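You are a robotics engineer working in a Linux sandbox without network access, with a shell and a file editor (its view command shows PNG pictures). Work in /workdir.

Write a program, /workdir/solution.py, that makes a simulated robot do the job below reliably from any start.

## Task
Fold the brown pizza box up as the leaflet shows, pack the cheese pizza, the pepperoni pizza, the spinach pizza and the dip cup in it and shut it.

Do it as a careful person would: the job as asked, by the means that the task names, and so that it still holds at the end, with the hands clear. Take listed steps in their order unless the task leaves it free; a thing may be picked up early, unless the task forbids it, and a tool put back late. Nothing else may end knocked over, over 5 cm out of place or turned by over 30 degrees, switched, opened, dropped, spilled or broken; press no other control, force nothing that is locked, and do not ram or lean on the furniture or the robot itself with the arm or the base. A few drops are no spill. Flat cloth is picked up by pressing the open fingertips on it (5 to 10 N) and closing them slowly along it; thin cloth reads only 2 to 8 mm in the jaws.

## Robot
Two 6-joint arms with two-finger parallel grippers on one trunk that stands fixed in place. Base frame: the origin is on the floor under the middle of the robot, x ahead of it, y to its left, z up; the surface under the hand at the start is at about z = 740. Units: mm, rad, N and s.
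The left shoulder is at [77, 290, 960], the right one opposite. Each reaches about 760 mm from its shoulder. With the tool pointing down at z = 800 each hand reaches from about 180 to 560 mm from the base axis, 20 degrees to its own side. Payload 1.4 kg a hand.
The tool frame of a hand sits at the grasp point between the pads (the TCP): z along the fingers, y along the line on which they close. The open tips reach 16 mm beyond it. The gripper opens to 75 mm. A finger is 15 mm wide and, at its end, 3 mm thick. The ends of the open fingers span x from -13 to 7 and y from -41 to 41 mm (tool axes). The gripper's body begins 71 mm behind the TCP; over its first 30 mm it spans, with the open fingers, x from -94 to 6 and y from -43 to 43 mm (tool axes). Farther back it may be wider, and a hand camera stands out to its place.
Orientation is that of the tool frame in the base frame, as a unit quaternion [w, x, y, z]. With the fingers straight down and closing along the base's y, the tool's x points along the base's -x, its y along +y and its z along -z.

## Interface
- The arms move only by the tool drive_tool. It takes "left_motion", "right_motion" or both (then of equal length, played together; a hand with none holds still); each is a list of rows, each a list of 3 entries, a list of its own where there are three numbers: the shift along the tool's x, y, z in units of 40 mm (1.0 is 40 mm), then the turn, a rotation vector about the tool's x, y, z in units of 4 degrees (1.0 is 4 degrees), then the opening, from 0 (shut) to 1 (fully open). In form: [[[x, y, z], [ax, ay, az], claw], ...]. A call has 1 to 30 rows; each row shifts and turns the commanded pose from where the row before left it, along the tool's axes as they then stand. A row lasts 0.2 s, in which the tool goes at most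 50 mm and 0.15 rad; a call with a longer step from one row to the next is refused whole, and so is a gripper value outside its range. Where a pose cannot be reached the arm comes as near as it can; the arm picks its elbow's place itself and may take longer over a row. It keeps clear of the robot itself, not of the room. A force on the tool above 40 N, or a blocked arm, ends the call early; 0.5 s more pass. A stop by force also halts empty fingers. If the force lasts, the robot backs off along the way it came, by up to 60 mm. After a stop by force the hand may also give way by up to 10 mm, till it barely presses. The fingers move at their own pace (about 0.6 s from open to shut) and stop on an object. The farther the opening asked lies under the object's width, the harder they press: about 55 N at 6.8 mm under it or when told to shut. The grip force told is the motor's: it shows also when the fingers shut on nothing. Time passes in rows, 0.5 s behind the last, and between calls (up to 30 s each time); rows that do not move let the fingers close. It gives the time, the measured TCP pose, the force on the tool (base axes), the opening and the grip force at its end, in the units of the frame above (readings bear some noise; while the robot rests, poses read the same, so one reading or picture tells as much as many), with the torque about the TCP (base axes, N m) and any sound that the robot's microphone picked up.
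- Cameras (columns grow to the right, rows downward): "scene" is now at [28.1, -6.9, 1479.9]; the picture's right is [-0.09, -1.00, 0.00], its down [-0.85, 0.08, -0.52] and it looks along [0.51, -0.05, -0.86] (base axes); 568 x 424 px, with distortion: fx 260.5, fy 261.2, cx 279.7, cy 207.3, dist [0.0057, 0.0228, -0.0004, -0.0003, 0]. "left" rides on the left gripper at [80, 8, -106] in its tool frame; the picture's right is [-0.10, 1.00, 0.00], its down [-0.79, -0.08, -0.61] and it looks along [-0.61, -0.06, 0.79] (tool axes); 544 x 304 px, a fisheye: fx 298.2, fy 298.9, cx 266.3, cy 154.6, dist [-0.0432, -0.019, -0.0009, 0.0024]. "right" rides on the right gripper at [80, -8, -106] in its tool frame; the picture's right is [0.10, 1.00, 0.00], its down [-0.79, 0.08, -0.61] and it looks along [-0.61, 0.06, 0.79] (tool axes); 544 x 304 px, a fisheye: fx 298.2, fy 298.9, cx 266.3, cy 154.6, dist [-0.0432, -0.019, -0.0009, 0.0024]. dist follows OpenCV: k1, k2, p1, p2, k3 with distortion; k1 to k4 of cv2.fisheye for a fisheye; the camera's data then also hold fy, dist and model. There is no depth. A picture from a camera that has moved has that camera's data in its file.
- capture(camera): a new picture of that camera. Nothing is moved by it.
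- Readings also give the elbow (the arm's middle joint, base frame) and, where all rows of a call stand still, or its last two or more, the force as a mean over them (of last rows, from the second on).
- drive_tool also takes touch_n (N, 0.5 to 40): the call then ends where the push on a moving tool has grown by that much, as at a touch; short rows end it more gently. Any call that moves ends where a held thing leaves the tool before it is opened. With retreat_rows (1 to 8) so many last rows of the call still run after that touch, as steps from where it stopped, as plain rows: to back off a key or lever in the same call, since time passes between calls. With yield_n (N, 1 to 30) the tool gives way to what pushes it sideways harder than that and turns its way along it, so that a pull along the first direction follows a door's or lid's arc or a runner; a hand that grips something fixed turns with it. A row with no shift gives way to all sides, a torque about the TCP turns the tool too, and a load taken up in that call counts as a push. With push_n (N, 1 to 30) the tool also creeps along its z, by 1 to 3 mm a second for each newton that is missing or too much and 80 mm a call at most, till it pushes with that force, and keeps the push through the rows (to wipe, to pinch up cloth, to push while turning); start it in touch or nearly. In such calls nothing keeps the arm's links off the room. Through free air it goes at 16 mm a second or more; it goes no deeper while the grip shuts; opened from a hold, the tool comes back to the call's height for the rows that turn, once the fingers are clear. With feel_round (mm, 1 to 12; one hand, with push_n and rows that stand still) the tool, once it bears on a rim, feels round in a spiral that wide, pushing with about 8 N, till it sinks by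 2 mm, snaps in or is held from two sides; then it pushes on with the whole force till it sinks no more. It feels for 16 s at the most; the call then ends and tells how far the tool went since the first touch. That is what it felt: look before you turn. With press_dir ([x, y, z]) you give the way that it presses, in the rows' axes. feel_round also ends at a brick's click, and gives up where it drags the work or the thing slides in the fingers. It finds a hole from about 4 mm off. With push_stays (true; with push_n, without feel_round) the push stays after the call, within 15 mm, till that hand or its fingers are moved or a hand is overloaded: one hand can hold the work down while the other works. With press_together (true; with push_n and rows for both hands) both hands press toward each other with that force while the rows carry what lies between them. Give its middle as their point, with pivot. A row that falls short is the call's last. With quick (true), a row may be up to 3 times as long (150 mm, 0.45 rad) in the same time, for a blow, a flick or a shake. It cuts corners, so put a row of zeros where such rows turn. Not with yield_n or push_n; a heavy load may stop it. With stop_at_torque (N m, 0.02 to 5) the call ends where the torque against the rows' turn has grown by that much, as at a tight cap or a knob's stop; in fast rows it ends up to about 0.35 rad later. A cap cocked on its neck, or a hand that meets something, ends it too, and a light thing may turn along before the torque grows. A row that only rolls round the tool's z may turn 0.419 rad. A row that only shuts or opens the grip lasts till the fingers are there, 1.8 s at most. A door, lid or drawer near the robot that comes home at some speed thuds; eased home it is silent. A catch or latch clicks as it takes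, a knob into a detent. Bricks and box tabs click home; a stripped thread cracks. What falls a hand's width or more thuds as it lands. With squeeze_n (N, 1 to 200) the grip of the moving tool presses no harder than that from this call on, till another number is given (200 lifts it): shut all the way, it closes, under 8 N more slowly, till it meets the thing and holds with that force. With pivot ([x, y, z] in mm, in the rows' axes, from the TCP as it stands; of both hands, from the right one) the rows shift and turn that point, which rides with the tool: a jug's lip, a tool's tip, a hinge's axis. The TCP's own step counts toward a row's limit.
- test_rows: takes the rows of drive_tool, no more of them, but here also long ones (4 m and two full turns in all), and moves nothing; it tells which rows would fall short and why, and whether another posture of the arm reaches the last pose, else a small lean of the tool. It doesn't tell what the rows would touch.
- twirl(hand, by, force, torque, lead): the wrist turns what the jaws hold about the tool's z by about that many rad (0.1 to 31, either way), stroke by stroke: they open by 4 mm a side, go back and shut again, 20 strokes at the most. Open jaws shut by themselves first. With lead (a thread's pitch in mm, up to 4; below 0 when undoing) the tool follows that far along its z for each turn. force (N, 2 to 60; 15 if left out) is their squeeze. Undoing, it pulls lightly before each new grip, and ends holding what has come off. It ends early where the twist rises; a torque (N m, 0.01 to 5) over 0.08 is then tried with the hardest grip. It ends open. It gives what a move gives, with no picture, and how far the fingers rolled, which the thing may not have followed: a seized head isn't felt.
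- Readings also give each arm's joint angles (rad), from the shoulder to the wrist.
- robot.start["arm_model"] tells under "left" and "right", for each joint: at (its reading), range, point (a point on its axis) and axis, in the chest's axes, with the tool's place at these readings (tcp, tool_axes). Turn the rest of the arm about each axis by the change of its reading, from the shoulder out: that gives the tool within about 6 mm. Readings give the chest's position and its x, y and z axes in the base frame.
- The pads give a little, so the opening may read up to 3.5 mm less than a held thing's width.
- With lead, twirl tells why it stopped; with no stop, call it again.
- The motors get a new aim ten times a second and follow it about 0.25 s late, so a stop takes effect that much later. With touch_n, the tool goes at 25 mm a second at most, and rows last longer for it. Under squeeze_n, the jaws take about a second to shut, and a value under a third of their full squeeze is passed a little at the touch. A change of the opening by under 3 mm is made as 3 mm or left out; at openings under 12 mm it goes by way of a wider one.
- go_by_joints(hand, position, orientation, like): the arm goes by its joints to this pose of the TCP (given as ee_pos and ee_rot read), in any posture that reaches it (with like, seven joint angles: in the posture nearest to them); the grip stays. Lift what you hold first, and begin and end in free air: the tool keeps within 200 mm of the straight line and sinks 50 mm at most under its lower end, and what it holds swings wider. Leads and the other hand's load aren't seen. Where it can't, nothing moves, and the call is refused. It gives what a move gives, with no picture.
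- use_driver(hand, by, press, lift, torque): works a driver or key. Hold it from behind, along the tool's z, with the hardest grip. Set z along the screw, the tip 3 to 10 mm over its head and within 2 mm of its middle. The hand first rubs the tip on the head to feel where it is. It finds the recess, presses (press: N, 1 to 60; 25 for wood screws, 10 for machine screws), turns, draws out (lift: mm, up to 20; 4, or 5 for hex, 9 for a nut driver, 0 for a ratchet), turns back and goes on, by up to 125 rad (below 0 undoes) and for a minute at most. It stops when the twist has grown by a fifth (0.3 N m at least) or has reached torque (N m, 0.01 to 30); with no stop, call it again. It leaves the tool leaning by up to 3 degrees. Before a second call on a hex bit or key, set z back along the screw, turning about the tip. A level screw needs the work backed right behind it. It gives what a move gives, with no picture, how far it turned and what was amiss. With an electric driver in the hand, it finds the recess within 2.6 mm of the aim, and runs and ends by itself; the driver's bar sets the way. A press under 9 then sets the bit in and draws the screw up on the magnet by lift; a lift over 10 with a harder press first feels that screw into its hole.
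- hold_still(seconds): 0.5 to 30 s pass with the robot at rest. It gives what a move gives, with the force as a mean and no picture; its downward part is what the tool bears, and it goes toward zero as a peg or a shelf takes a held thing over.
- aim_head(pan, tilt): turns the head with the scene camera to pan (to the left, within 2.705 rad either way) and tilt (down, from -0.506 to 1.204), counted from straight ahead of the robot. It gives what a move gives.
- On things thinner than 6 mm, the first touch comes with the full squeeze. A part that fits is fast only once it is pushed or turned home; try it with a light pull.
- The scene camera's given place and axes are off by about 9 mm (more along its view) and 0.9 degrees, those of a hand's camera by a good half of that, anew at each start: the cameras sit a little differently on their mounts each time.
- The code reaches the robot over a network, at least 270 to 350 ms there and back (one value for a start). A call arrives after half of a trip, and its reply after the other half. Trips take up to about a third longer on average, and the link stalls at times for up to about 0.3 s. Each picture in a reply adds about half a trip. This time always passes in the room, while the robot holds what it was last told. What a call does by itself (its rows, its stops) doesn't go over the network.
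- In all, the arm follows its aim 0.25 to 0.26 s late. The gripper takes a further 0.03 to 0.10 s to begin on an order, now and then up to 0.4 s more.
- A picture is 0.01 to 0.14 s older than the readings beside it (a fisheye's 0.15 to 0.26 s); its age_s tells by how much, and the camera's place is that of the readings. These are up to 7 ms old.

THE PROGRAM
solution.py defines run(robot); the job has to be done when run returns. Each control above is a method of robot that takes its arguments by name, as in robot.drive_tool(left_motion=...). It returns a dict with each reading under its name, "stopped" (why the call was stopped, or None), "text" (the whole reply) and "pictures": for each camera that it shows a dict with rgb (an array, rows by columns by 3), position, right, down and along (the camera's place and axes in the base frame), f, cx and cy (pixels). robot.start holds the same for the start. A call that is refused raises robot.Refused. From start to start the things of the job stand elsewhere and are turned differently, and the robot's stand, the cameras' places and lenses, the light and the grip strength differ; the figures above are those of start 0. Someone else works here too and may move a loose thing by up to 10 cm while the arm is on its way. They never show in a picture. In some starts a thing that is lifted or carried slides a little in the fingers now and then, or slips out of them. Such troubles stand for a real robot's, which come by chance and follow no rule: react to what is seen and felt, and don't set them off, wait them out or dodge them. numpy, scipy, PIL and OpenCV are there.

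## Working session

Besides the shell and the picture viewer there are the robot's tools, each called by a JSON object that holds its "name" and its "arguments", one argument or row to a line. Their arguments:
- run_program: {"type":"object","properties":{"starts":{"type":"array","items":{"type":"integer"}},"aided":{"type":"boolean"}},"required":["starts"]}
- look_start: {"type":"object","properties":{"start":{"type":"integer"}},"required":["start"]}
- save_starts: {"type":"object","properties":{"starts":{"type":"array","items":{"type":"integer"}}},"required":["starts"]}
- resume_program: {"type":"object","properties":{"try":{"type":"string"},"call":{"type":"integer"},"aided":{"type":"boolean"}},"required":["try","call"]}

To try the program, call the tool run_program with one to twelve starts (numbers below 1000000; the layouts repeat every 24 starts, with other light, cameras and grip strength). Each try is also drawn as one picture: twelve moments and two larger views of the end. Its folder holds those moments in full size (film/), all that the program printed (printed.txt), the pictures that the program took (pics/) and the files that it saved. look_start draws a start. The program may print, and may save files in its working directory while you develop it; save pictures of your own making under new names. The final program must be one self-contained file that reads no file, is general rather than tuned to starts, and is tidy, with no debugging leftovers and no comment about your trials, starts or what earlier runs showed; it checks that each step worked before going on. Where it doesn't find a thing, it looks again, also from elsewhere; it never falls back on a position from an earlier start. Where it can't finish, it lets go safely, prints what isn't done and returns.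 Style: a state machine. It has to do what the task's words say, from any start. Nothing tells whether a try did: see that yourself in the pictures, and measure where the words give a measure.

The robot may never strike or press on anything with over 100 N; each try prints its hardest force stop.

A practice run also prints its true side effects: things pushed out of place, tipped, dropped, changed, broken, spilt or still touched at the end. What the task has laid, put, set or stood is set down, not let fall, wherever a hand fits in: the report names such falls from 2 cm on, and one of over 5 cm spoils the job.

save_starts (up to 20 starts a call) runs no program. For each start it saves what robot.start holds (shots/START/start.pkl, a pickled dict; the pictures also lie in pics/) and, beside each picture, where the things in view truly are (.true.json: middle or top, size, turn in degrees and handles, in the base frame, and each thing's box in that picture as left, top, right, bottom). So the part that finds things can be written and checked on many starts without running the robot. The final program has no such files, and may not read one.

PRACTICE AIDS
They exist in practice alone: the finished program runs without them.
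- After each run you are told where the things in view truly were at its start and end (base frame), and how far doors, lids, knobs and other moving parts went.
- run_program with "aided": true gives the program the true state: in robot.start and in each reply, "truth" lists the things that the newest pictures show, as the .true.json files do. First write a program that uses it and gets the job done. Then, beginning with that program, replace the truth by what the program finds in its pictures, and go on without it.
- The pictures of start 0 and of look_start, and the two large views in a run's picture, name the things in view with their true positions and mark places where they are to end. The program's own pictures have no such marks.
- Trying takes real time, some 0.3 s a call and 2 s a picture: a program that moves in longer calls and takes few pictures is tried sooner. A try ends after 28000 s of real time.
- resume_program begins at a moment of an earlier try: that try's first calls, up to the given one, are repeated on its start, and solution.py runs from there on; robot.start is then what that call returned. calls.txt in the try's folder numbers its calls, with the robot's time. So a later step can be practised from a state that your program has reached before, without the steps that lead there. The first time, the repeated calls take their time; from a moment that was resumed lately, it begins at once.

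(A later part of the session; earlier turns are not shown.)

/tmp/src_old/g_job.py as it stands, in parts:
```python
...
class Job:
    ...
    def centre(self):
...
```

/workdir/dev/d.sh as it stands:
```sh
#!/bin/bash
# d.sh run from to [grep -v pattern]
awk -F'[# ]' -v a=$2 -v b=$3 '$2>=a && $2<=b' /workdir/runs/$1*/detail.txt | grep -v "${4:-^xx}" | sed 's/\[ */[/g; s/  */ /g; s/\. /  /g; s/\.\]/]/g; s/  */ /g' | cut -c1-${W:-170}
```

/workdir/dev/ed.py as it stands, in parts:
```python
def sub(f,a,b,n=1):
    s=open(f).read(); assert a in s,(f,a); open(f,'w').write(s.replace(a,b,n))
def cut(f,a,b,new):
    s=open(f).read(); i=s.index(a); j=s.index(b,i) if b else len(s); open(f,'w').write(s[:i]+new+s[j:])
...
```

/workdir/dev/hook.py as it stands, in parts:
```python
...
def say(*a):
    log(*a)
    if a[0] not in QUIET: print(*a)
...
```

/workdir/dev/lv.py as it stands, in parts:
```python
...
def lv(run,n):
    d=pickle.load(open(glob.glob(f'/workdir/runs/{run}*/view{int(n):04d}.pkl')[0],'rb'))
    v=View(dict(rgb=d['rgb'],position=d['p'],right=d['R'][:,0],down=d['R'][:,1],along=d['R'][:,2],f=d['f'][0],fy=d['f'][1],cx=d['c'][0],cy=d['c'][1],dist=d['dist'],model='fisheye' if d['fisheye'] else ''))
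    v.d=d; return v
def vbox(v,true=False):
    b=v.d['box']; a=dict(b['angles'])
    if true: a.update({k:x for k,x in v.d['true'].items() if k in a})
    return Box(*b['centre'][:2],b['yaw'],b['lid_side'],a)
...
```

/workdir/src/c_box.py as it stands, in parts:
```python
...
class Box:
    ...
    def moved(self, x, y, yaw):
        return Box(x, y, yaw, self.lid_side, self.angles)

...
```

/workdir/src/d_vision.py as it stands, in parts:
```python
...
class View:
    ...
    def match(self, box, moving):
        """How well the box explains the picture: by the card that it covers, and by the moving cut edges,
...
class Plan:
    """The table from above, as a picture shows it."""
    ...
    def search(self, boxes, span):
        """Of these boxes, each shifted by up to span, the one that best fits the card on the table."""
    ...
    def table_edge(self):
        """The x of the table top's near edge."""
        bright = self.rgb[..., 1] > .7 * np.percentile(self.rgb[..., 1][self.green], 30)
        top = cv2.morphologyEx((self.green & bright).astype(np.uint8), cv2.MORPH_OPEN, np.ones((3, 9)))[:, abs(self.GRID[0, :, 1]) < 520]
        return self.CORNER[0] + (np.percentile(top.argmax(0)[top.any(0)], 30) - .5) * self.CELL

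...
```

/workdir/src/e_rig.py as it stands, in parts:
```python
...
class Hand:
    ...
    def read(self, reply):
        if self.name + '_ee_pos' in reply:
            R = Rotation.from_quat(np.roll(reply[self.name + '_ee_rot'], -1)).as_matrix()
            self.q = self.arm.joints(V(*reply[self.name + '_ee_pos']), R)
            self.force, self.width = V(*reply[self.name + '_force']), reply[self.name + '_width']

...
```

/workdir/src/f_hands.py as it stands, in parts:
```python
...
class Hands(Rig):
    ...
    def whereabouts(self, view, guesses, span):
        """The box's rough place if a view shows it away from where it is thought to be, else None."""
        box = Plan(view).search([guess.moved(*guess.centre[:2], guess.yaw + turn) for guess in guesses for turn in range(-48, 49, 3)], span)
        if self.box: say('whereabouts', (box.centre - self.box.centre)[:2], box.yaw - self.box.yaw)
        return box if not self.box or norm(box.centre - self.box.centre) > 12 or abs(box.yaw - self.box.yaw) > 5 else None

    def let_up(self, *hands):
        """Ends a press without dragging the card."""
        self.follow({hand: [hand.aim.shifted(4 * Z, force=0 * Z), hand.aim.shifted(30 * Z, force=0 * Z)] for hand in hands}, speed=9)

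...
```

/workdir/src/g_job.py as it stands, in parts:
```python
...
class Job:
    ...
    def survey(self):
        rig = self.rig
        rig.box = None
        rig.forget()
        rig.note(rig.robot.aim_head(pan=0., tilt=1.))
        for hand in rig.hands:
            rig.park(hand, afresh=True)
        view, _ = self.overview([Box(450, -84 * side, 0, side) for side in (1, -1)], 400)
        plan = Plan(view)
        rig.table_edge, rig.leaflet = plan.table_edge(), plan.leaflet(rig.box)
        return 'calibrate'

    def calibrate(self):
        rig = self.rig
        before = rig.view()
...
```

```bash
cd /workdir; grep -n "== " runs/073_start20/detail.txt | tail -8; grep -n "== " runs/073_start14/detail.txt | tail -12; W=150 dev/d.sh 073_start20 425 470 'fit\|whereab\|press\|land\|-28 *\]' | head -40
```

```text
339:#317 == ear t=805
368:#345 == ear t=895
399:#375 == wing t=984
458:#425 == wing t=1102
499:#462 == wing t=1214
559:#511 == wing t=1356
609:#553 == give_up t=1456
612:#559 == None t=1470
296:#285 == tuck t=712
339:#322 == ear t=793
367:#349 == ear t=879
399:#380 == wing t=965
457:#429 == wing t=1078
507:#470 == wing t=1181
555:#512 == flap t=1283
604:#555 == pack t=1382
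620:#570 == pack t=1411
636:#585 == pack t=1442
648:#598 == give_up t=1470
651:#604 == None t=1482
#425 got 102/100
#425 TRUE [386 52 0] 0 {'far wing': 100}
#425 == wing t=1102
#425 team 5.1 left [-135.7 265 0 ] [0.19, -0.48, -0.86] holder [20 310 3] [-0.17, 0.52, -0.84]
#436 bend l aim [-135.7 265 8.1] off [2.1 -3 0.6] f [0 0 -7] load [-0.3 2 -10.7] F [0.9 5 6.8] w 74.4 
#436 bend r aim [20 310 0.8] off [-3.7 2.2 -1.7] f [0 0 -28] load [-1.1 -1.3 -28 ] F [1.4 1 25.8] w 0.0 
#437 stroke TRUE [386 52 0] 0 {}
#438 bend l aim [-127.7 265 8.1] off [13 -6 2.1] f [20 6.1 -7 ] load [17.4 10.1 -13.2] F [-14.2 -3.3 1.9] w 75.0 
#438 bend r aim [20 310 0.8] off [-9.7 0.6 -1.7] f [-12 -3.7 -28 ] load [-11.7 -3.6 -25 ] F [10.9 4.4 24.3] w 0.0 
#439 stroke TRUE [387 52 0] 0 {}
#440 bend l aim [-135.7 265 20.7] off [6.5 -0 3.8] f [0 0 0] load [-1.4 1.5 -4.6] F [0.9 1.7 1.4] w 74.7 
#440 bend r aim [20 310 0.8] off [-3.7 1.6 -1.3] f [0 0 -28] load [-0.4 -0.6 -26.9] F [0.6 1.5 23.4] w 0.0 
#441 stroke TRUE [386 52 0] 0 {}
#442 bend l aim [-136.1 265 8.1] off [2.8 -6.9 0.3] f [0 0 -7] load [-0.3 3.5 -11.9] F [1.3 2.4 9.5] w 74.4 
#442 bend r aim [20 310 0.8] off [-3.8 1.6 -1.4] f [0 0 -28] load [-0.4 -0.7 -27.1] F [0.7 1.1 23.6] w 0.0 
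#443 stroke TRUE [386 52 0] 0 {}
#444 bend l aim [-127.2 265 8.1] off [7.5 -8.4 0.9] f [10 3.1 -7 ] load [8.5 6.9 -13 ] F [-9.7 -8 4.2] w 75.0 
#444 bend r aim [20 310 0.8] off [-7.5 1 -2.1] f [-6 -1.8 -28 ] load [-5.6 -1.5 -24.1] F [6.9 3.6 24 ] w 0.0 
#445 stroke TRUE [386 52 0] 0 {}
#446 bend l aim [-118.2 265 27.6] off [38.4 22.5 22.4] f [9.5 3.1 7.1] load [-0.9 -1.4 1.7] F [-1.4 -0.7 -2.6] w 74.7 
#446 bend r aim [20 310 0.8] off [-7.5 0.9 -1.9] f [-5.7 -1.9 -28 ] load [-5 -1.5 -24.2] F [8 3.7 23.1] w 0.0 
#447 stroke TRUE [386 52 0] 0 {'near wing': 2}
#448 bend l aim [-118.2 265 27.6] off [5 0.4 5.1] f [0 0 0] load [-0.8 2.1 -6.3] F [-1.7 -7.4 0.5] w 74.7 
#448 bend r aim [20 310 0.8] off [-3.9 2.1 -1.6] f [0 0 -28] load [-0.3 -0.9 -27.1] F [-2.4 0.6 22.9] w 0.0 
#449 withdraw l aim [-83.7 248.3 71 ] off [4.1 1.4 0.6] f [0 0 0] load [-1.4 -0.4 2.4] F [3 7.2 -1.6] w 74.7 
#452 withdraw r aim [22.3 330.2 28.6] off [-3.9 -1.4 -2.3] f [0 0 0] load [-0.6 0.7 0.6] F [0.7 -1.3 -3.3] w 15.2 
#455 place [390 84 740] 5 33 222.0 612.0 {'chee': [570.0, 290.0, 752.0], 'pepp': [592.0, -425.0, 752.0], 'spin': [665.0, 320.0, 752.0], 'dip ': [502.0
#457 look_from r aim [-174.4 236.1 98.9] off [-1.3 0.3 -0 ] f [0 0 0] load [0.7 -0.3 -1.6] F [2.3 -1.7 0.5] w 75.0 
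#461 look_from l aim [-68.4 181.9 77.1] off [0.6 -1.4 1.9] f [0 0 0] load [-0.3 0.8 -1.5] F [0.8 -0.6 1.7] w 74.7 
#462 got 3/2
#462 TRUE [387 51 0] 0 {}
#462 == wing t=1214
#462 team 5.1 left [-135.7 215 0 ] [0.19, -0.48, -0.86] holder [35 270 3] [0.25, 0.48, -0.84]
```

```bash
cd /workdir; W=150 dev/d.sh 073_start20 426 436 'fit\|whereab'; W=150 dev/d.sh 073_start20 463 503 'fit\|whereab\|-28 *\]\|press\|withdraw\|let_up' | grep -v "{}"; sed -n 1,68p src/a_geometry.py | grep -A8 "def plumb\|def frame"
```

```text
#427 land r aim [20 310 8] off [-4.2 1.8 1.2] f [0 0 0] load [-0.7 -1.6 -2.5] F [-3.1 -0.5 1.9] w 0.0 
#428 land r aim [20 310 2] off [-4.3 1.9 1.6] f [0 0 0] load [-0.8 -2 -3.7] F [-4.3 -1.1 3.3] w 0.0 
#429 land r aim [20 310 0.3] off [-4.4 1.3 2.6] f [0 0 0] load [-0.8 -2 -4.3] F [-4 -0.2 5.1] w 0.0 
#430 press r aim [20 310 2.8] off [-3.3 2.8 -3.3] f [0 0 -28] load [-0.3 -0.6 -25.4] F [-2.5 -0.6 22.4] w 0.0 
#431 press r aim [20 310 0.8] off [-3.8 2.7 -1.6] f [0 0 -28] load [-0.7 -1.3 -27.6] F [2.6 -0.2 25.6] w 0.0 
#434 land l aim [-135.7 265 5 ] off [1.2 -1.7 4.6] f [0 0 0] load [0.6 4 -8.8] F [-0.9 -3.1 3.7] w 74.7 
#435 land l aim [-135.7 265 -1 ] off [1.9 -2.5 9.1] f [0 0 0] load [1.4 7.6 -16.7] F [-2 -3.9 10.6] w 74.4 
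#436 bend l aim [-135.7 265 8.1] off [2.1 -3 0.6] f [0 0 -7] load [-0.3 2 -10.7] F [0.9 5 6.8] w 74.4 
#436 bend r aim [20 310 0.8] off [-3.7 2.2 -1.7] f [0 0 -28] load [-1.1 -1.3 -28 ] F [1.4 1 25.8] w 0.0 
#465 land r aim [35 270 8] off [0.1 2 0.8] f [0 0 0] load [1.2 -1.9 -1.8] F [0.4 -0.1 1.9] w 0.0 
#466 land r aim [35 270 2] off [0.1 2 0.7] f [0 0 0] load [0.7 -1.7 -1.4] F [-2.3 0.4 2.4] w 0.0 
#467 land r aim [35 270 0.3] off [0.2 1.6 1.4] f [0 0 0] load [1 -2.3 -3.1] F [-0.1 1.6 5.2] w 0.0 
#472 land l aim [-135.7 215 5 ] off [-2.2 -2.5 2.7] f [0 0 0] load [1.5 3.9 -7.5] F [-3.3 -7.4 8.8] w 74.4 
#473 land l aim [-135.7 215 -1 ] off [-2.7 -2.8 7.1] f [0 0 0] load [2.6 7.5 -16.8] F [-4.8 -10.3 19 ] w 74.4 
#474 bend l aim [-135.7 215 6.1] off [-3.2 -3.1 0.5] f [0 0 -7] load [1.2 2.4 -11.3] F [-3 -6.4 13.1] w 74.4 
#474 bend r aim [34.9 269.9 0 ] off [-3.3 2.9 -2.7] f [0 0 -28] load [-0.3 -1.5 -28 ] F [-0.5 3.6 25.4] w 0.0 
#476 bend l aim [-127.7 215 6.1] off [11.4 -3.1 2.3] f [20 6.8 -7 ] load [17.8 10.2 -13 ] F [-13.1 -3.6 5.3] w 75.0 
#476 bend r aim [34.9 269.9 0 ] off [-8.9 1.5 -5.2] f [-12 -4.1 -28 ] load [-12.3 -4 -25 ] F [9.6 5.5 23 ] w 0.0 
#478 bend l aim [-135.7 215 18.6] off [1.5 -0.3 -1.2] f [0 0 0] load [-0.9 -1 2.5] F [0.7 1.7 -2 ] w 74.7 
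#478 bend r aim [34.9 269.9 0 ] off [-3.4 3 -2.8] f [0 0 -28] load [0.2 -1.8 -28.6] F [-0.5 2 24.3] w 0.0 
#479 stroke TRUE [387 51 0] 0 {'near wing': 11}
#480 bend l aim [-136.1 215 6.1] off [-1.5 -7.7 0.5] f [0 0 -7] load [1 4.4 -14.6] F [-0.9 -3.6 12.5] w 74.4 
#480 bend r aim [34.9 269.9 0 ] off [-3.2 2.8 -2.7] f [0 0 -28] load [0.1 -2 -29 ] F [-0.7 1.9 25 ] w 0.0 
#482 bend l aim [-127.2 215 6.1] off [4.6 -7.1 1.2] f [10 3.4 -7 ] load [9.6 8.2 -15.1] F [-6.9 -9.5 10.5] w 75.0 
#482 bend r aim [34.9 269.9 0 ] off [-6.8 1.8 -3.4] f [-6 -2 -28] load [-6.3 -2.1 -25.5] F [4.6 5 26.1] w 0.0 
#484 bend l aim [-118.2 215 25.5] off [8.6 0.9 0.6] f [9.5 3.4 7.1] load [6.4 2.5 9.1] F [-7.4 -3.2 -7.2] w 75.0 
#484 bend r aim [34.9 269.9 0 ] off [-7 1.5 -3.8] f [-5.7 -2 -28 ] load [-6 -2 -25.5] F [1.8 5.7 24.5] w 0.0 
#485 stroke TRUE [387 51 0] 0 {'near wing': 36}
#486 bend l aim [-96.8 215 36.1] off [11.5 9 9.8] f [7.6 3.2 3.1] load [5.4 3.7 -4.3] F [-9.3 -9.2 1.4] w 56.4 
#486 bend r aim [34.9 269.9 0 ] off [-6.4 2 -3.2] f [-4.5 -1.9 -28 ] load [-4.2 -3.1 -27.6] F [4.1 3.3 23.1] w 0.0 
#487 stroke TRUE [387 51 0] 0 {'near wing': 83}
#488 bend l aim [-85.6 215 35.5] off [7.2 9.4 8.5] f [5.9 2.7 0.4] load [4.7 2.1 -4.7] F [-8.3 -7.1 3.5] w 38.1 
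#488 bend r aim [34.9 269.9 0 ] off [-6.1 2 -3.2] f [-3.5 -1.6 -28 ] load [-3.7 -2.1 -26.4] F [2.7 4.3 22.6] w 0.0 
#489 stroke TRUE [387 51 0] 0 {'near wing': 94}
#490 bend l aim [-78 215 31.5] off [1.7 9.8 7.3] f [4.7 2.3 -2 ] load [4.8 1.1 -6.3] F [-8.6 -6.1 4.5] w 34.7 
#490 bend r aim [34.9 269.9 0 ] off [-5.6 2.2 -3.2] f [-2.8 -1.4 -28 ] load [-2.8 -2.4 -27.2] F [0.9 3.8 22.3] w 0.0 
#491 stroke TRUE [387 51 0] 0 {'near wing': 99}
#492 bend l aim [-71.6 215 26.9] off [-3.9 9.2 6.1] f [3.6 1.8 -4.3] load [5.1 0.3 -8.1] F [-7.2 -3.3 5.3] w 34.7 
#492 bend r aim [34.9 269.9 0 ] off [-4.7 2.2 -2.7] f [-2.1 -1.1 -28 ] load [-1.9 -2.1 -27.3] F [1.1 3.3 22.1] w 0.0 
#493 stroke TRUE [387 51 0] 0 {'near wing': 103}
#494 bend l aim [-64.8 215 18.5] off [-16.7 3.8 -1.6] f [1.7 1 -7.3] load [5.8 -1.9 -4.7] F [-8.3 -4.6 3.2] w 34.7 
#494 bend r aim [34.9 269.9 0 ] off [-4 2.6 -3.2] f [-1 -0.6 -28 ] load [-0.9 -1.9 -27.6] F [-0.1 2.2 24.7] w 0.0 
#495 stroke TRUE [387 51 0] 0 {'near wing': 89}
#496 bend l aim [-64.8 215 18.5] off [-16.7 1.4 -3.2] f [2.4 1.3 -10.2] load [6.1 -1.6 -6.4] F [-5.1 1.7 4.2] w 34.7 
#496 bend r aim [34.9 269.9 0 ] off [-4.1 2.6 -3.2] f [-1.5 -0.8 -28 ] load [-1.1 -2.4 -28 ] F [-0.3 2.4 25.3] w 0.0 
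#497 bend l aim [-64.8 215 18.5] off [-16.6 -0.6 -7.2] f [3.1 1.7 -13 ] load [6.3 -2 -5.5] F [-9.4 -4.3 4.1] w 34.7 
#497 bend r aim [34.9 269.9 0 ] off [-4.7 2.1 -3 ] f [-1.9 -1 -28 ] load [-2.3 -1.8 -27.1] F [2.7 3.4 22.4] w 0.0 
#500 bend l aim [-101.6 215 54 ] off [-0 0.4 -3.7] f [0 0 0] load [-0.8 -2.5 5.7] F [1.3 0.6 -3.5] w 55.8 
#500 bend r aim [34.9 269.9 0 ] off [-1.5 2.7 -2 ] f [0 0 -28] load [0.3 -1.9 -28.9] F [-1.4 1.1 22.7] w 0.0 
def frame(z, x):
    """Axes with z as given and x as near to the given x as can be."""
    z = unit(z)
    x = unit(x - z * np.dot(x, z))
    return np.c_[x, np.cross(z, x), z]
```

```bash
cd /workdir; cat src/b_arm.py | cut -c1-200
```

```text
# ---------------------------------------------------------------- the arms' geometry

WRIST = V(-44, 0, -166)                          # where the last two joint axes meet, in tool axes
TIPS = V(2, 0, 16)                               # the end of the shut fingers
PADS = V(1, 0, 10)                               # the middle of what they hold
STIFFNESS = V(290, 400, 260, 20, 18, 8)          # of the joints, N m / rad
LOWEST = np.radians([-150, -88, 22, -88, -88, -118])
HIGHEST = np.radians([150, 118, 175, 88, 88, 118])


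class Arm:
    """Closed-form kinematics of one arm. Joints: swing, shoulder, elbow, wrist pitch, wrist tilt, roll (rad); all take arrays."""
    UPPER, FORE, DROP, BEND = 264., 252.2, 74., np.radians(13.77)

    def __init__(self, side):
        self.side = side
        self.base = V(60, 300 * side, 960)

    def links(self, q):
        """Axes of the upper arm, forearm, wrist link and tool, and the places of shoulder, elbow, wrist pitch, wrist and TCP."""
        q = np.moveaxis(np.asarray(q, float), -1, 0)
        swing = spin(Z, q[0])
        upper, fore, drop = (swing @ spin(Y, a) for a in (q[1], q[1] + q[2] - self.BEND, q[1] + q[2] + q[3]))
        tool = drop @ spin(X, q[4]) @ spin(Z, q[5])
        shoulder = self.base + 20 * swing[..., 0]
        elbow = shoulder + self.UPPER * upper[..., 2]
        pitch = elbow + self.FORE * fore[..., 2]
        wrist = pitch + self.DROP * drop[..., 2]
        return (upper, fore, drop, tool), (shoulder, elbow, pitch, wrist, wrist - tool @ WRIST)

    def pose(self, q):
        axes, places = self.links(q)
        return places[4], axes[3]

    def joints(self, p, R):
        """Joint angles for a pose of the TCP; NaN where it is too far."""
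        w = p + R @ WRIST - self.base
        swing = np.arctan2(w[..., 1], w[..., 0])
        M = spin(Z, -swing) @ R
        pitch = np.arctan2(M[..., 0, 2], M[..., 2, 2]) % (2 * np.pi)
        out, up = np.hypot(w[..., 0], w[..., 1]) - 20 - self.DROP * np.sin(pitch), w[..., 2] - self.DROP * np.cos(pitch)
        c = (out ** 2 + up ** 2 - self.UPPER ** 2 - self.FORE ** 2) / (2 * self.UPPER * self.FORE)
        bend = np.arccos(np.where(abs(c) <= 1, c, np.nan))
        shoulder = np.arctan2(out, up) - np.arctan2(self.FORE * np.sin(bend), self.UPPER + self.FORE * np.cos(bend))
        elbow = bend + self.BEND
        return np.stack([swing, shoulder, elbow, pitch - shoulder - elbow, -np.arcsin(np.clip(M[..., 1, 2], -1, 1)),
                         np.arctan2(M[..., 1, 0], M[..., 1, 1])], -1)

    def jacobian(self, q, point):
        """How a point of the tool moves (mm) and how the tool turns (rad) for each rad of each joint."""
        (upper, _, drop, tool), (shoulder, elbow, pitch, wrist, _) = self.links(q)
        axes = np.array([Z, upper[:, 1], upper[:, 1], upper[:, 1], drop[:, 0], tool[:, 2]])
        return np.r_[np.cross(axes, point - np.array([self.base, shoulder, elbow, pitch, wrist, wrist])).T, axes.T]

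    def balls(self, q, grip, table):
        """Centres and radii of the balls in a table like GUARD."""
        (_, fore, drop, tool), (_, _, pitch, wrist, tcp) = self.links(q)
        link = np.tile(table[:, 0].astype(int), 2)
        half = table[:, 1:4] + np.multiply.outer(grip, table[:, 5])[..., None] * Y
        axes, origins = np.stack([tool, drop, fore], -3), np.stack([tcp, wrist, pitch], -2)
        return origins[..., link, :] + apply(axes[..., link, :, :], np.concatenate([half, half * [1, -1, 1]], -2)), np.tile(table[:, 4], 2)


# Pairs of balls, left and right of a link (0 tool, 1 wrist link, 2 forearm): link, x, y, z, radius, more y with open fingers.
# GUARD is what the robot keeps clear of itself, HULL what must not touch the room; HULL leaves out the fingers' ENDS.
GUARD = V([0, -16, 3, 5, 6, 37], [0, -9, 21, -21, 4, 37], [0, 1, 28, -61, 4, 37], [0, -87, 22, -58, 11, 36], [0, -94, 19, -83, 6, 5],
          [0, -20, 41, -96, 4, 0], [0, -46, 0, -156, 31, 2], [0, 89, 0, -131, 8, 0], [0, 86, 7, -108, 5, 0], [0, 28, 10, -117, 2, 0],
          [1, -74, 7, 7, 25, 0], [1, -12, 5, -34, 35, 0], [1, 16, 18, -4, 12, 0], [1, -71, 4, -21, 28, 0],
          [2, 1, 6, 4, 43, 0], [2, 21, 17, -4, 26, 0], [2, 12, 6, -46, 23, 0], [2, -18, 0, -41, 40, 0], [2, -28, 0, -104, 34, 0],
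          [2, -33, 7, -150, 33, 0], [2, -47, 36, -210, 53, 0], [2, -3, 30, -252, 49, 0])
HULL = V([0, -20, 4, -12, 3, 37], [0, -27, 5, -22, 5, 37], [0, -36, 6, -32, 5, 37], [0, -45, 8, -42, 5, 37], [0, -56, 9, -49, 6, 37],
         [0, -67, 10, -55, 6, 35], [0, -78, 11, -61, 6, 32], [0, -88, 12, -66, 7, 28], [0, 0, 4, -12, 6, 37], [0, -1, 7, -24, 6, 37],
         [0, 0, 12, -37, 6, 37], [0, 0, 18, -50, 7, 37], [0, -2, 26, -65, 8, 20], [0, -16, 9, -30, 6, 37], [0, -22, 15, -48, 7, 37],
         [0, -40, 18, -60, 7, 37], [0, -85, 35, -82, 10, 0], [0, -64, 35, -82, 10, 0], [0, -44, 35, -82, 10, 0], [0, -23, 35, -82, 10, 0],
         [0, -3, 35, -82, 10, 0], [0, -85, 12, -82, 10, 0], [0, -3, 12, -82, 10, 0], [0, -44, 10, -120, 28, 0], [0, 80, 12, -108, 24, 0],
         [0, 40, 10, -108, 14, 0], *GUARD[10:19])
ENDS = V([0, 0, 2, 11, 6, 37], [0, -10, 2, 4, 6, 37])


def joined(*parts):
    """Several sets of balls as one."""
    return np.concatenate([centres for centres, _ in parts], -2), np.concatenate([np.broadcast_to(radii, centres.shape[-2]) for centres, radii in parts])


def gap(a, b):
    """The least gap between the balls a (with any leading axes) and all of the balls b."""
    distances = cdist(a[0].reshape(-1, 3), b[0].reshape(-1, 3)) - np.broadcast_to(b[1], b[0].shape[:-1]).ravel()
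    return (distances.min(1, initial=999).reshape(a[0].shape[:-1]) - a[1]).min(-1)


def body_gap(balls):
    """The least gap to the plate that carries the arms and to their mounts."""
    (x, y, z), radii = np.moveaxis(balls[0], -1, 0), balls[1]
    plate = np.hypot(np.maximum(x - 164, 0), np.maximum(abs(z - 831) - 37, 0))
    mounts = np.hypot(np.maximum(np.hypot(x - 60, abs(y) - 300) - 69, 0), np.maximum(abs(z - 930) - 60, 0))
    return (np.minimum(plate, mounts) - radii).min(-1)


def plumb(way, tool_way=X, tip=TIPS):
    """Tool axes that put this point of the tool straight below the wrist, with that axis of the tool toward that way."""
    return frame(-Z, way) @ frame(tip - WRIST, tool_way).T


def slack(q):
    """Degrees left to the nearest joint limit; very negative out of reach."""
    return np.nan_to_num(np.degrees(np.minimum(q - LOWEST, HIGHEST - q).min(-1)), nan=-999)
```

```bash
cd /workdir; cat dev/ed.py; grep -n "whereabouts" runs/073_start9/detail.txt | tail -12 | cut -c1-100; sed -n '/^class Plan/,$p' src/d_vision.py
```

```text
def sub(f,a,b,n=1):
    s=open(f).read(); assert a in s,(f,a); open(f,'w').write(s.replace(a,b,n))
def cut(f,a,b,new):
    s=open(f).read(); i=s.index(a); j=s.index(b,i) if b else len(s); open(f,'w').write(s[:i]+new+s[j:])
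A,B,C,D,W,E,F,G=(f'/workdir/src/{n}.py' for n in 'a_geometry b_arm c_box d_vision d_wares e_rig f_hands g_job'.split())
197:#188 whereabouts [0. 0.] 0.0
211:#203 whereabouts [4. 0.] 0.0
227:#218 whereabouts [-8.  0.] 3.0
241:#233 whereabouts [0. 0.] 0.0
256:#247 whereabouts [4. 0.] 0.0
296:#281 whereabouts [ 4. -4.] 0.0
311:#295 whereabouts [-16.   8.] 21.0
314:#302 whereabouts [ 0. -4.] 0.0
329:#316 whereabouts [-20.   8.] 18.0
332:#323 whereabouts [ 0. -4.] 0.0
347:#337 whereabouts [-24.   8.] 18.0
350:#344 whereabouts [-4.  0.] 0.0
class Plan:
    """The table from above, as a picture shows it."""
    CELL = 4.
    CORNER = V(100, -860)
    GRID = np.stack(np.meshgrid(np.arange(100, 1000, CELL), np.arange(-860, 860, CELL), [TABLE], indexing='ij'), -1)[:, :, 0]

    def __init__(self, view):
        self.view = view
        uv = view.project(self.GRID)
        self.rgb = sample(view.rgb, uv).astype(np.float32) + 6
        red, green, blue = np.moveaxis(np.log(self.rgb), -1, 0)
        self.green = is_green(np.log(self.rgb))
        self.card = (red - green > .06) & (red - blue > .3)

    def cells(self, points):
        """Row and column of points, with fractions."""
        return (points[..., :2] - self.CORNER) / self.CELL

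    def shadow(self, box):
        """The cells that the box covers in the picture."""
        mask = np.zeros(self.green.shape, np.uint8)
        for (R, origin), (*_, corners) in zip(box.frames, PANELS.values()):
            ground = self.view.on_level(origin + corners @ R[:, :2].T, TABLE)
            cv2.fillPoly(mask, [(self.cells(ground)[:, ::-1] * 8).round().astype(np.int32)], 1, shift=3)
        return mask

    def search(self, boxes, span):
        """Of these boxes, each shifted by up to span, the one that best fits the card on the table."""
        evidence, n, best = self.card.astype(np.float32) - self.green, int(span / self.CELL), (-np.inf, None)
        for box in boxes:
            inside = self.shadow(box)
            pattern = (inside - 1.5 * (cv2.dilate(inside, np.ones((9, 9))) - inside)).astype(np.float32)
            x, y, w, h = cv2.boundingRect((pattern != 0).astype(np.uint8))
            score = cv2.matchTemplate(np.pad(evidence, n)[y:y + h + 2 * n, x:x + w + 2 * n], pattern[y:y + h, x:x + w], cv2.TM_CCORR)
            shift = (V(*np.unravel_index(score.argmax(), score.shape)) - n) * self.CELL
            best = max(best, (score.max(), box.moved(*(box.centre[:2] + shift), box.yaw)), key=lambda pair: pair[0])
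        return best[1]

    def table_edge(self):
        """The x of the table top's near edge."""
        bright = self.rgb[..., 1] > .7 * np.percentile(self.rgb[..., 1][self.green], 30)
        top = cv2.morphologyEx((self.green & bright).astype(np.uint8), cv2.MORPH_OPEN, np.ones((3, 9)))[:, abs(self.GRID[0, :, 1]) < 520]
        return self.CORNER[0] + (np.percentile(top.argmax(0)[top.any(0)], 30) - .5) * self.CELL

    def things(self, box, edge, size):
        """The cells of whatever else than the box is on the table and at least so many cells wide."""
        x, y = self.GRID[..., 0], self.GRID[..., 1]
        things = ~self.green & (cv2.dilate(self.shadow(box), np.ones((5, 5))) == 0) & (x > edge + 12) & (abs(y) < 700)
        return cv2.morphologyEx(things.astype(np.uint8), cv2.MORPH_OPEN, np.ones((size, size)))

    def leaflet(self, box):
        """For each column, the least x of the leaflet's foot there and close by."""
        cells = cv2.dilate(self.things(box, 540, 31), np.ones((17, 17))) & self.things(box, 540, 4)
        cells = cv2.dilate(cells, np.ones((1, 17)))
        return np.where(cells.any(0), self.GRID[cells.argmax(0), 0, 0], 1000)

    def room(self, box, edge):
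        """For each cell, the distance to the nearest thing on the table other than the box."""
        return cv2.distanceTransform(1 - self.things(box, edge, 4), cv2.DIST_L2, 5) * self.CELL

    def boards(self, box, edge, feet):
        """Points all over what is on the table near these places."""
        cells = self.GRID[::3, ::3][self.things(box, edge, 9)[::3, ::3] > 0]
        return cells[cdist(cells, feet).min(1) < 80] if len(feet) else cells[:0]
```

```bash
cd /workdir; sed -n '1,/^class Plan/p' src/d_vision.py; cat dev/ck.py dev/lv.py | cut -c1-200
```

```text
# ---------------------------------------------------------------- pictures

def sample(image, uv):
    """An image's values at a row or a table of places."""
    uv = np.asarray(uv, np.float32)
    if uv.ndim == 2:
        return sample(image, np.r_[uv, [(0, 0)]][None])[0, :-1]
    return cv2.remap(image, uv[..., 0], uv[..., 1], cv2.INTER_LINEAR, borderMode=cv2.BORDER_REPLICATE)


def is_green(log_rgb):
    red, green, blue = np.moveaxis(log_rgb, -1, 0)
    return (green - red > .11) & (green - blue > .05)


class View:
    """A picture with its camera's place and lens."""

    def __init__(self, picture):
        self.rgb = picture['rgb']
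        self.p = V(*picture['position'])
        self.R = Rotation.from_matrix(np.c_[picture['right'], picture['down'], picture['along']]).as_matrix()
        self.f, self.c = V(picture['f'], picture.get('fy', picture['f'])), V(picture['cx'], picture['cy'])
        self.dist, self.fisheye = V(*picture.get('dist', [0] * 5)), picture.get('model') == 'fisheye'
        rgb = cv2.GaussianBlur(self.rgb.astype(np.float32), (0, 0), .7) + 6
        self.brown, light = (rgb[..., 0] - rgb[..., 1]) / cv2.GaussianBlur(rgb[..., :2].mean(2), (0, 0), 4), np.log(rgb.mean(2))
        black = ((rgb.max(2) < 81) & (np.ptp(rgb, axis=2) < 14)).astype(np.uint8)
        self.hidden = cv2.dilate(cv2.morphologyEx(black, cv2.MORPH_OPEN, np.ones((4, 4))), np.ones((7, 7))).astype(np.float32)
        self.card = np.clip(self.brown * 8 - .2, -1, 1) * (1 - self.hidden)
        down, right = np.gradient(light)
        self.grain = cv2.GaussianBlur(np.dstack([right ** 2, 2 * right * down, down ** 2]), (0, 0), 1.5 if self.fisheye else .7)

    def pixels(self, points):
        """Pixels of points given in the camera's axes."""
        k, xy = self.dist, points[..., :2]
        if self.fisheye:
            r = norm(xy) + 1e-9
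            angle = np.minimum(np.arctan2(r, points[..., 2]), 1.45)
            return xy * (angle * np.polyval([*k[3::-1], 1], angle ** 2) / r)[..., None] * self.f + self.c
        xy = xy / np.maximum(points[..., 2:], 1e-3)
        r2 = (xy ** 2).sum(-1)[..., None]
        slant = 2 * xy * (xy @ k[3:1:-1])[..., None] + r2 * k[3:1:-1]
        return (xy * np.polyval([k[4], k[1], k[0], 1], r2) + slant) * self.f + self.c

    def project(self, points):
        return self.pixels((points - self.p) @ self.R)

    def rays(self, uv):
        K = V([self.f[0], 0, self.c[0]], [0, self.f[1], self.c[1]], [0, 0, 1])
        undo = cv2.fisheye.undistortPoints if self.fisheye else cv2.undistortPoints
        xy = undo(np.asarray(uv, float).reshape(-1, 1, 2), K, self.dist[:4] if self.fisheye else self.dist)[:, 0]
        return unit(np.c_[xy, np.ones(len(xy))]) @ self.R.T

    def on_level(self, points, z):
        """Where the rays through these points meet that level."""
        ray = points - self.p
        return self.p + ray * (z - self.p[2]) / np.minimum(ray[..., 2:], -1e-3)

    def shows(self, points, margin=4):
        uv = self.project(points)
        ahead = unit(points - self.p) @ self.R[:, 2] > .3
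        return ahead & (uv > margin).all(-1) & (uv < V(*self.rgb.shape[1::-1]) - 1 - margin).all(-1)

    @cached_property
    def table_colour(self):
        shown = np.log(self.rgb + 12.)
        green = is_green(shown)
        return np.median(shown[green] if green.any() else shown[0], 0)

    def colours(self, points):
        """Redness, blueness and brightness at these points: logarithms, counted from those of the table."""
        shown = np.log(sample(self.rgb, self.project(points)) + 12.) - self.table_colour
        return (shown @ V([1, 0, 0], [-1, -1, 1], [0, 1, 0])).astype(np.float32)

    def outline(self, box, wanted=True):
        """Of the wanted border points, those in view: their indices, where the card's colour ends, outward normals in the picture,
        and whether card lies behind them. A cut face in view is dark, so the colour ends short of it."""
        index = np.flatnonzero(wanted & self.shows(box.rim[0]))
        point, along, out, normal = (part[index] for part in box.rim)
        ray = unit(point - self.p)
        away = unit(np.cross(along, ray))
        away *= np.sign((away * out).sum(1))[:, None]
        face = np.sign((away * normal).sum(1)) * np.where(box.CUT[index] & ((out * ray).sum(1) < 0), -.5, 1)
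        point = point + normal * face[:, None] * CARD / 2
        uv = self.project(point)
        across = unit(self.project(point + along) - uv)[:, ::-1] * [1, -1]
        across *= np.sign((across * (self.project(point + away) - uv)).sum(1))[:, None]
        before, *behind = box.hits(self.p, point + V(0, 1.5, 5)[:, None, None] * away, box.OWNER[index])
        seen = (before > .985) & (abs((along * ray).sum(1)) < .95) & (sample(self.hidden, uv) == 0)
        return index[seen], point[seen], across[seen], np.isfinite(behind).any(0)[seen]

    def match(self, box, moving):
        """How well the box explains the picture: by the card that it covers, and by the moving cut edges,
        which show as a row of flutes where they face the camera and else as a line."""
        point, _, out, _ = box.rim
        uv, mask = self.project(point), np.zeros(self.card.shape, np.uint8)
        for i in range(len(NAMES)):
            cv2.fillPoly(mask, [(uv[box.OWNER == i] * 8).round().astype(np.int32)], 1, shift=3)
        index, _, across, _ = self.outline(box, box.CUT & moving)
        fluted = (out * unit(self.p - point)).sum(1)[index, None] > .4
        u, v = np.moveaxis([across, np.where(fluted & self.fisheye, across[:, ::-1] * [1, -1], across)], -1, 0)
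        sharp = np.sqrt(abs((sample(self.grain, uv[index]) * np.dstack([u * u, u * v, v * v])).sum(-1)))
        cell = norm(box.centre - self.p) / self.f[0] / 4
        return self.card[mask > 0].sum() * cell ** 2 + (np.minimum(sharp / .08, 1.5) - .4).mean(0).sum()

    def steps(self, uv, across, reach):
        """How far along each normal the step from card to table lies, whether there is one, and whether the ground would show one."""
        offsets = np.arange(-reach - 2, reach + 2.1, .5)
        line = uv[:, None] + across[:, None] * offsets[:, None]
        brown = np.mean([sample(self.brown, line + along * (across[:, None, ::-1] * [1, -1])) for along in (-2.5, 0, 2.5)], 0)
        offsets = offsets[4:-4]
        step = (brown[:, :-8] - brown[:, 8:]) * (sample(self.hidden, line[:, 4:-4]) == 0) * (brown[:, :-8] > 0)
        best = (step * (1 - .3 * (offsets / reach) ** 2)).argmax(1)
        top = step[np.arange(len(best)), best]
        weight = np.maximum(step - .6 * top[:, None], 0) * (abs(offsets - offsets[best][:, None]) < 3)
        found = (top > .13) & (best > 0) & (best < len(offsets) - 1)
        return (weight * offsets).sum(1) / (weight.sum(1) + 1e-9), found, found | (abs(brown[:, -1]) > .13)

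    def register(self, box, doubt, skip=(), reaches=(32, 20, 12, 7, 4, 3)):
        """Moves the camera, within the covariance doubt (mm, degrees), till the box's outline, but for the panels to skip,
        lies on the picture's. Gives the share of the outline that does, the camera's move and the doubt that is left."""
        p0, R0, move, prior = self.p, self.R, np.zeros(6), np.linalg.inv(doubt)
        for reach in reaches:
            _, point, across, backed = self.outline(box, ~box.carried(skip))
            point, across = point[~backed], across[~backed]
            if len(point) < 20:
                return 0., move, doubt
            offset, found, telling = self.steps(self.project(point), across, reach)
            goal = self.project(point) + across * offset[:, None]

            def miss(p, R):
                return ((self.pixels((point - p) @ R) - goal) * across).sum(1)

            for scale in np.maximum(reach * V(.6, .3, .2, .12), .5):
                error = miss(self.p, self.R)
                J = np.c_[(*(miss(self.p + axis, self.R) - error for axis in np.eye(3)),
                           *(10 * (miss(self.p, rot(axis, .1) @ self.R) - error) for axis in np.eye(3)))]
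                weight = found / (1 + (error / scale) ** 2) ** 2 / (4 * scale ** 2)
                known = J.T @ (J * weight[:, None]) + prior
                move = move - np.linalg.solve(known, J.T @ (weight * error) + prior @ move)
                self.p, self.R = p0 + move[:3], rotmat(np.radians(move[3:])) @ R0
        return (found & (abs(error) < 1.4)).sum() / max(telling.sum(), 20), move, np.linalg.inv(known)

    def camera_shift(self, p, R):
        """How far (tool axes) a hand's camera sits from its given place, from the open fingers' tips in its picture."""
        tips, seen = p + V([6, -39.5, 16], [6, 39.5, 16]) @ R.T, []
        for u, v in self.project(tips).round().astype(int):
            crop = cv2.resize(self.rgb[v - 22:v + 30, u - 26:u + 26].max(2), None, fx=4, fy=4, interpolation=cv2.INTER_CUBIC)
            finger, ground = np.percentile(crop[-40:], 8), np.percentile(crop[:100], 30)
            if ground - finger < 35:
                return None
            _, label, stats, _ = cv2.connectedComponentsWithStats((crop < .55 * finger + .45 * ground).astype(np.uint8))
            rows, columns = np.nonzero(label == 1 + stats[1:, cv2.CC_STAT_AREA].argmax())
            apex = columns[rows < rows.min() + 10]
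            if rows.min() < 8 or np.ptp(apex) > 44:
                return None
            seen.append((u - 26.5 + (apex.mean() + .5) / 4, v - 22.5 + rows.min() / 4))
        across = [np.eye(3) - np.outer(ray, ray) for ray in self.rays(seen)]
        return R.T @ (np.linalg.solve(sum(across), sum(A @ tip for A, tip in zip(across, tips))) - self.p)


def fold_to_fit(views, guesses, names, spreads=(25, 12, 6, 3, 1.5)):
    """The box, bred from the guesses by changing the named creases, that best explains the views."""
    chance, moving = np.random.default_rng(0), guesses[0].carried(names)
    angles = np.array([[box.angles[name] for name in names] for box in guesses])
    least, most = np.array([Box.range_of(name) for name in names]).T

    def rated(tried):
        box = guesses[0].folded(dict(zip(names, tried)))
        odd = np.minimum(abs(tried - angles) / 6, 4).sum(1).min() + 100 * (box.rim[0][:, 2].min() < TABLE - 3)
        return sum(view.match(box, moving) * (1 if view.fisheye else .5) for view in views) - odd, tried, box

    pool = [rated(tried) for tried in angles]
    for spread in spreads:
        for parent in itertools.islice(itertools.cycle(pool[:]), 24 * len(names) + 8):
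            turns = chance.normal(0, spread, len(names)) * (chance.random(len(names)) < 1.7 / len(names))
            pool.append(rated(np.clip(parent[1] + turns, least, most)))
        pool = sorted(pool, key=lambda entry: -entry[0])[:4]
    return pool[0][2]


class Plan:
exec(open('/workdir/dev/off.py').read())
import io
def thing_named(n): return next(t for t in THINGS if t.name == n)
def ck(run,n):
    class Un(pickle.Unpickler):
        def persistent_load(s,k): return None if k=='robot' else globals()[k[1]]
    return Un(open(glob.glob(f'/workdir/runs/{run}*/ck{int(n):04d}.pkl')[0],'rb')).load()
exec(open('/workdir/dev/ck.py').read())
import sys
def lv(run,n):
    d=pickle.load(open(glob.glob(f'/workdir/runs/{run}*/view{int(n):04d}.pkl')[0],'rb'))
    v=View(dict(rgb=d['rgb'],position=d['p'],right=d['R'][:,0],down=d['R'][:,1],along=d['R'][:,2],f=d['f'][0],fy=d['f'][1],cx=d['c'][0],cy=d['c'][1],dist=d['dist'],model='fisheye' if d['fisheye'] else
    v.d=d; return v
def vbox(v,true=False):
    b=v.d['box']; a=dict(b['angles'])
    if true: a.update({k:x for k,x in v.d['true'].items() if k in a})
    return Box(*b['centre'][:2],b['yaw'],b['lid_side'],a)
def crop(v,im,box,sc):
    u,w=(v.project(box.at(0,40))*sc).astype(int); return im[max(w-152,0):w+152,max(u-272,0):u+272]
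if __name__=='__main__':
    ims=[]
    for a in sys.argv[1:]:
        run,n=a.split(':'); v=lv(run,n); b=vbox(v,True); share,move,_=v.register(b,np.diag(np.repeat([6.,1],3)**2)); print(a,round(share,2),move)
        ims.append(draw(v,b,1) if v.fisheye else crop(v,draw(v,b,3),b,3))
    tile(ims,3)
```

```bash
cd /workdir; cat > /tmp/e1.py <<'P'
exec(open('/workdir/dev/ed.py').read())
sub(D,'''        """Of these boxes, each shifted by up to span, the one that best fits the card on the table."""
        evidence, n, best = self.card.astype(np.float32) - self.green, int(span / self.CELL), (-np.inf, None)
''','''        """Of these boxes, each shifted by up to span, the one that best fits the card on the table, and its score before it."""
        evidence = (self.card.astype(np.float32) - self.green) * (self.GRID[..., 0] > self.table_edge())
        n, best = int(span / self.CELL), (-np.inf, None)
''')
sub(D,"        return best[1]\n\n    def table_edge","        return best\n\n    def table_edge")
cut(F,"        box = Plan(view).search(","    def let_up",'''        plan = Plan(view)
        score, box = plan.search([guess.moved(*guess.centre[:2], guess.yaw + turn) for guess in guesses for turn in range(-48, 49, 3)], span)
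        if self.box: say('whereabouts', (box.centre - self.box.centre)[:2], box.yaw - self.box.yaw, score - plan.search(guesses, 4)[0])
        return box if not self.box or score > plan.search(guesses, 4)[0] + 250 else None

''')
P
python3 /tmp/e1.py; cat dev/off.py | cut -c1-160 | head -8; cat > /tmp/t1.py <<'P'
exec(open('/workdir/dev/lv.py').read().split("if __name__")[0])
import re
from multiprocessing import Pool
def one(a):
    run,n=a; v=lv(run,n); b=vbox(v); pl=Plan(v); out=[]
    s,f=pl.search([b.moved(*b.centre[:2],b.yaw+t) for t in range(-48,49,3)],130)
    out=[s-pl.search([b],4)[0]]
    for d in ((15,0),(0,15),(30,0),(-30,0),(0,30),(0,-30)):
        out.append(s-pl.search([b.moved(*(b.centre[:2]+d),b.yaw)],4)[0])
    return out
jobs=[]
for s in (4,0,2,20,5,14,21,9):
    for l in open(f'/workdir/runs/073_start{s}/detail.txt'):
        m=re.match(r'#(\d+) whereab',l)
        if m and int(m[1])>40: jobs.append((f'073_start{s}',int(m[1])))
r=np.array(Pool(6).map(one,jobs))
print(len(r)); print(np.percentile(r,[0,5,50,90,98,100],axis=0).round())
print([(j,round(x)) for j,x in zip(jobs,r[:,0]) if x>120])
P
nproc; time python3 /tmp/t1.py
```

```text
import json, glob, pickle, time, os
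from PIL import Image
for f in sorted(glob.glob('/workdir/src/[a-z]_*.py')): exec(open(f).read())
np.set_printoptions(precision=1, suppress=True, linewidth=200)
def loadpic(f):
    d=json.load(open(f.replace('.png','.json'))); d['rgb']=np.array(Image.open(f).convert('RGB')); return d
def start(s): return pickle.load(open(f'/workdir/shots/{s}/start.pkl','rb'))
def truth(s):
2
170
[[   0.   48.   -2.  292.  423.   74.   10.]
 [   0.  123.  230.  491. 1163.  371.  285.]
 [   0.  743.  664. 2296. 2807. 1443. 1367.]
 [ 183. 1348.  922. 3045. 3615. 1776. 1788.]
 [1041. 1549. 1520. 3726. 4005. 2419. 2437.]
 [3422. 4458. 5148. 5235. 4490. 6650. 3076.]]
[(('073_start4', 279), 1130), (('073_start0', 67), 186), (('073_start2', 67), 230), (('073_start2', 94), 288), (('073_start2', 130), 1284), (('073_start2', 238), 614), (('073_start2', 252), 894), (('073_start2', 312), 3422), (('073_start2', 344), 390), (('073_start20', 67), 1888), (('073_start5', 69), 298), (('073_start5', 175), 122), (('073_start14', 69), 670), (('073_start14', 278), 364), (('073_start21', 70), 183), (('073_start9', 68), 472), (('073_start9', 188), 224), (('073_start9', 218), 174), (('073_start9', 247), 226), (('073_start9', 295), 160), (('073_start9', 316), 128), (('073_start9', 337), 184)]
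real	0m16.429s
user	0m30.255s
sys	0m0.930s
```

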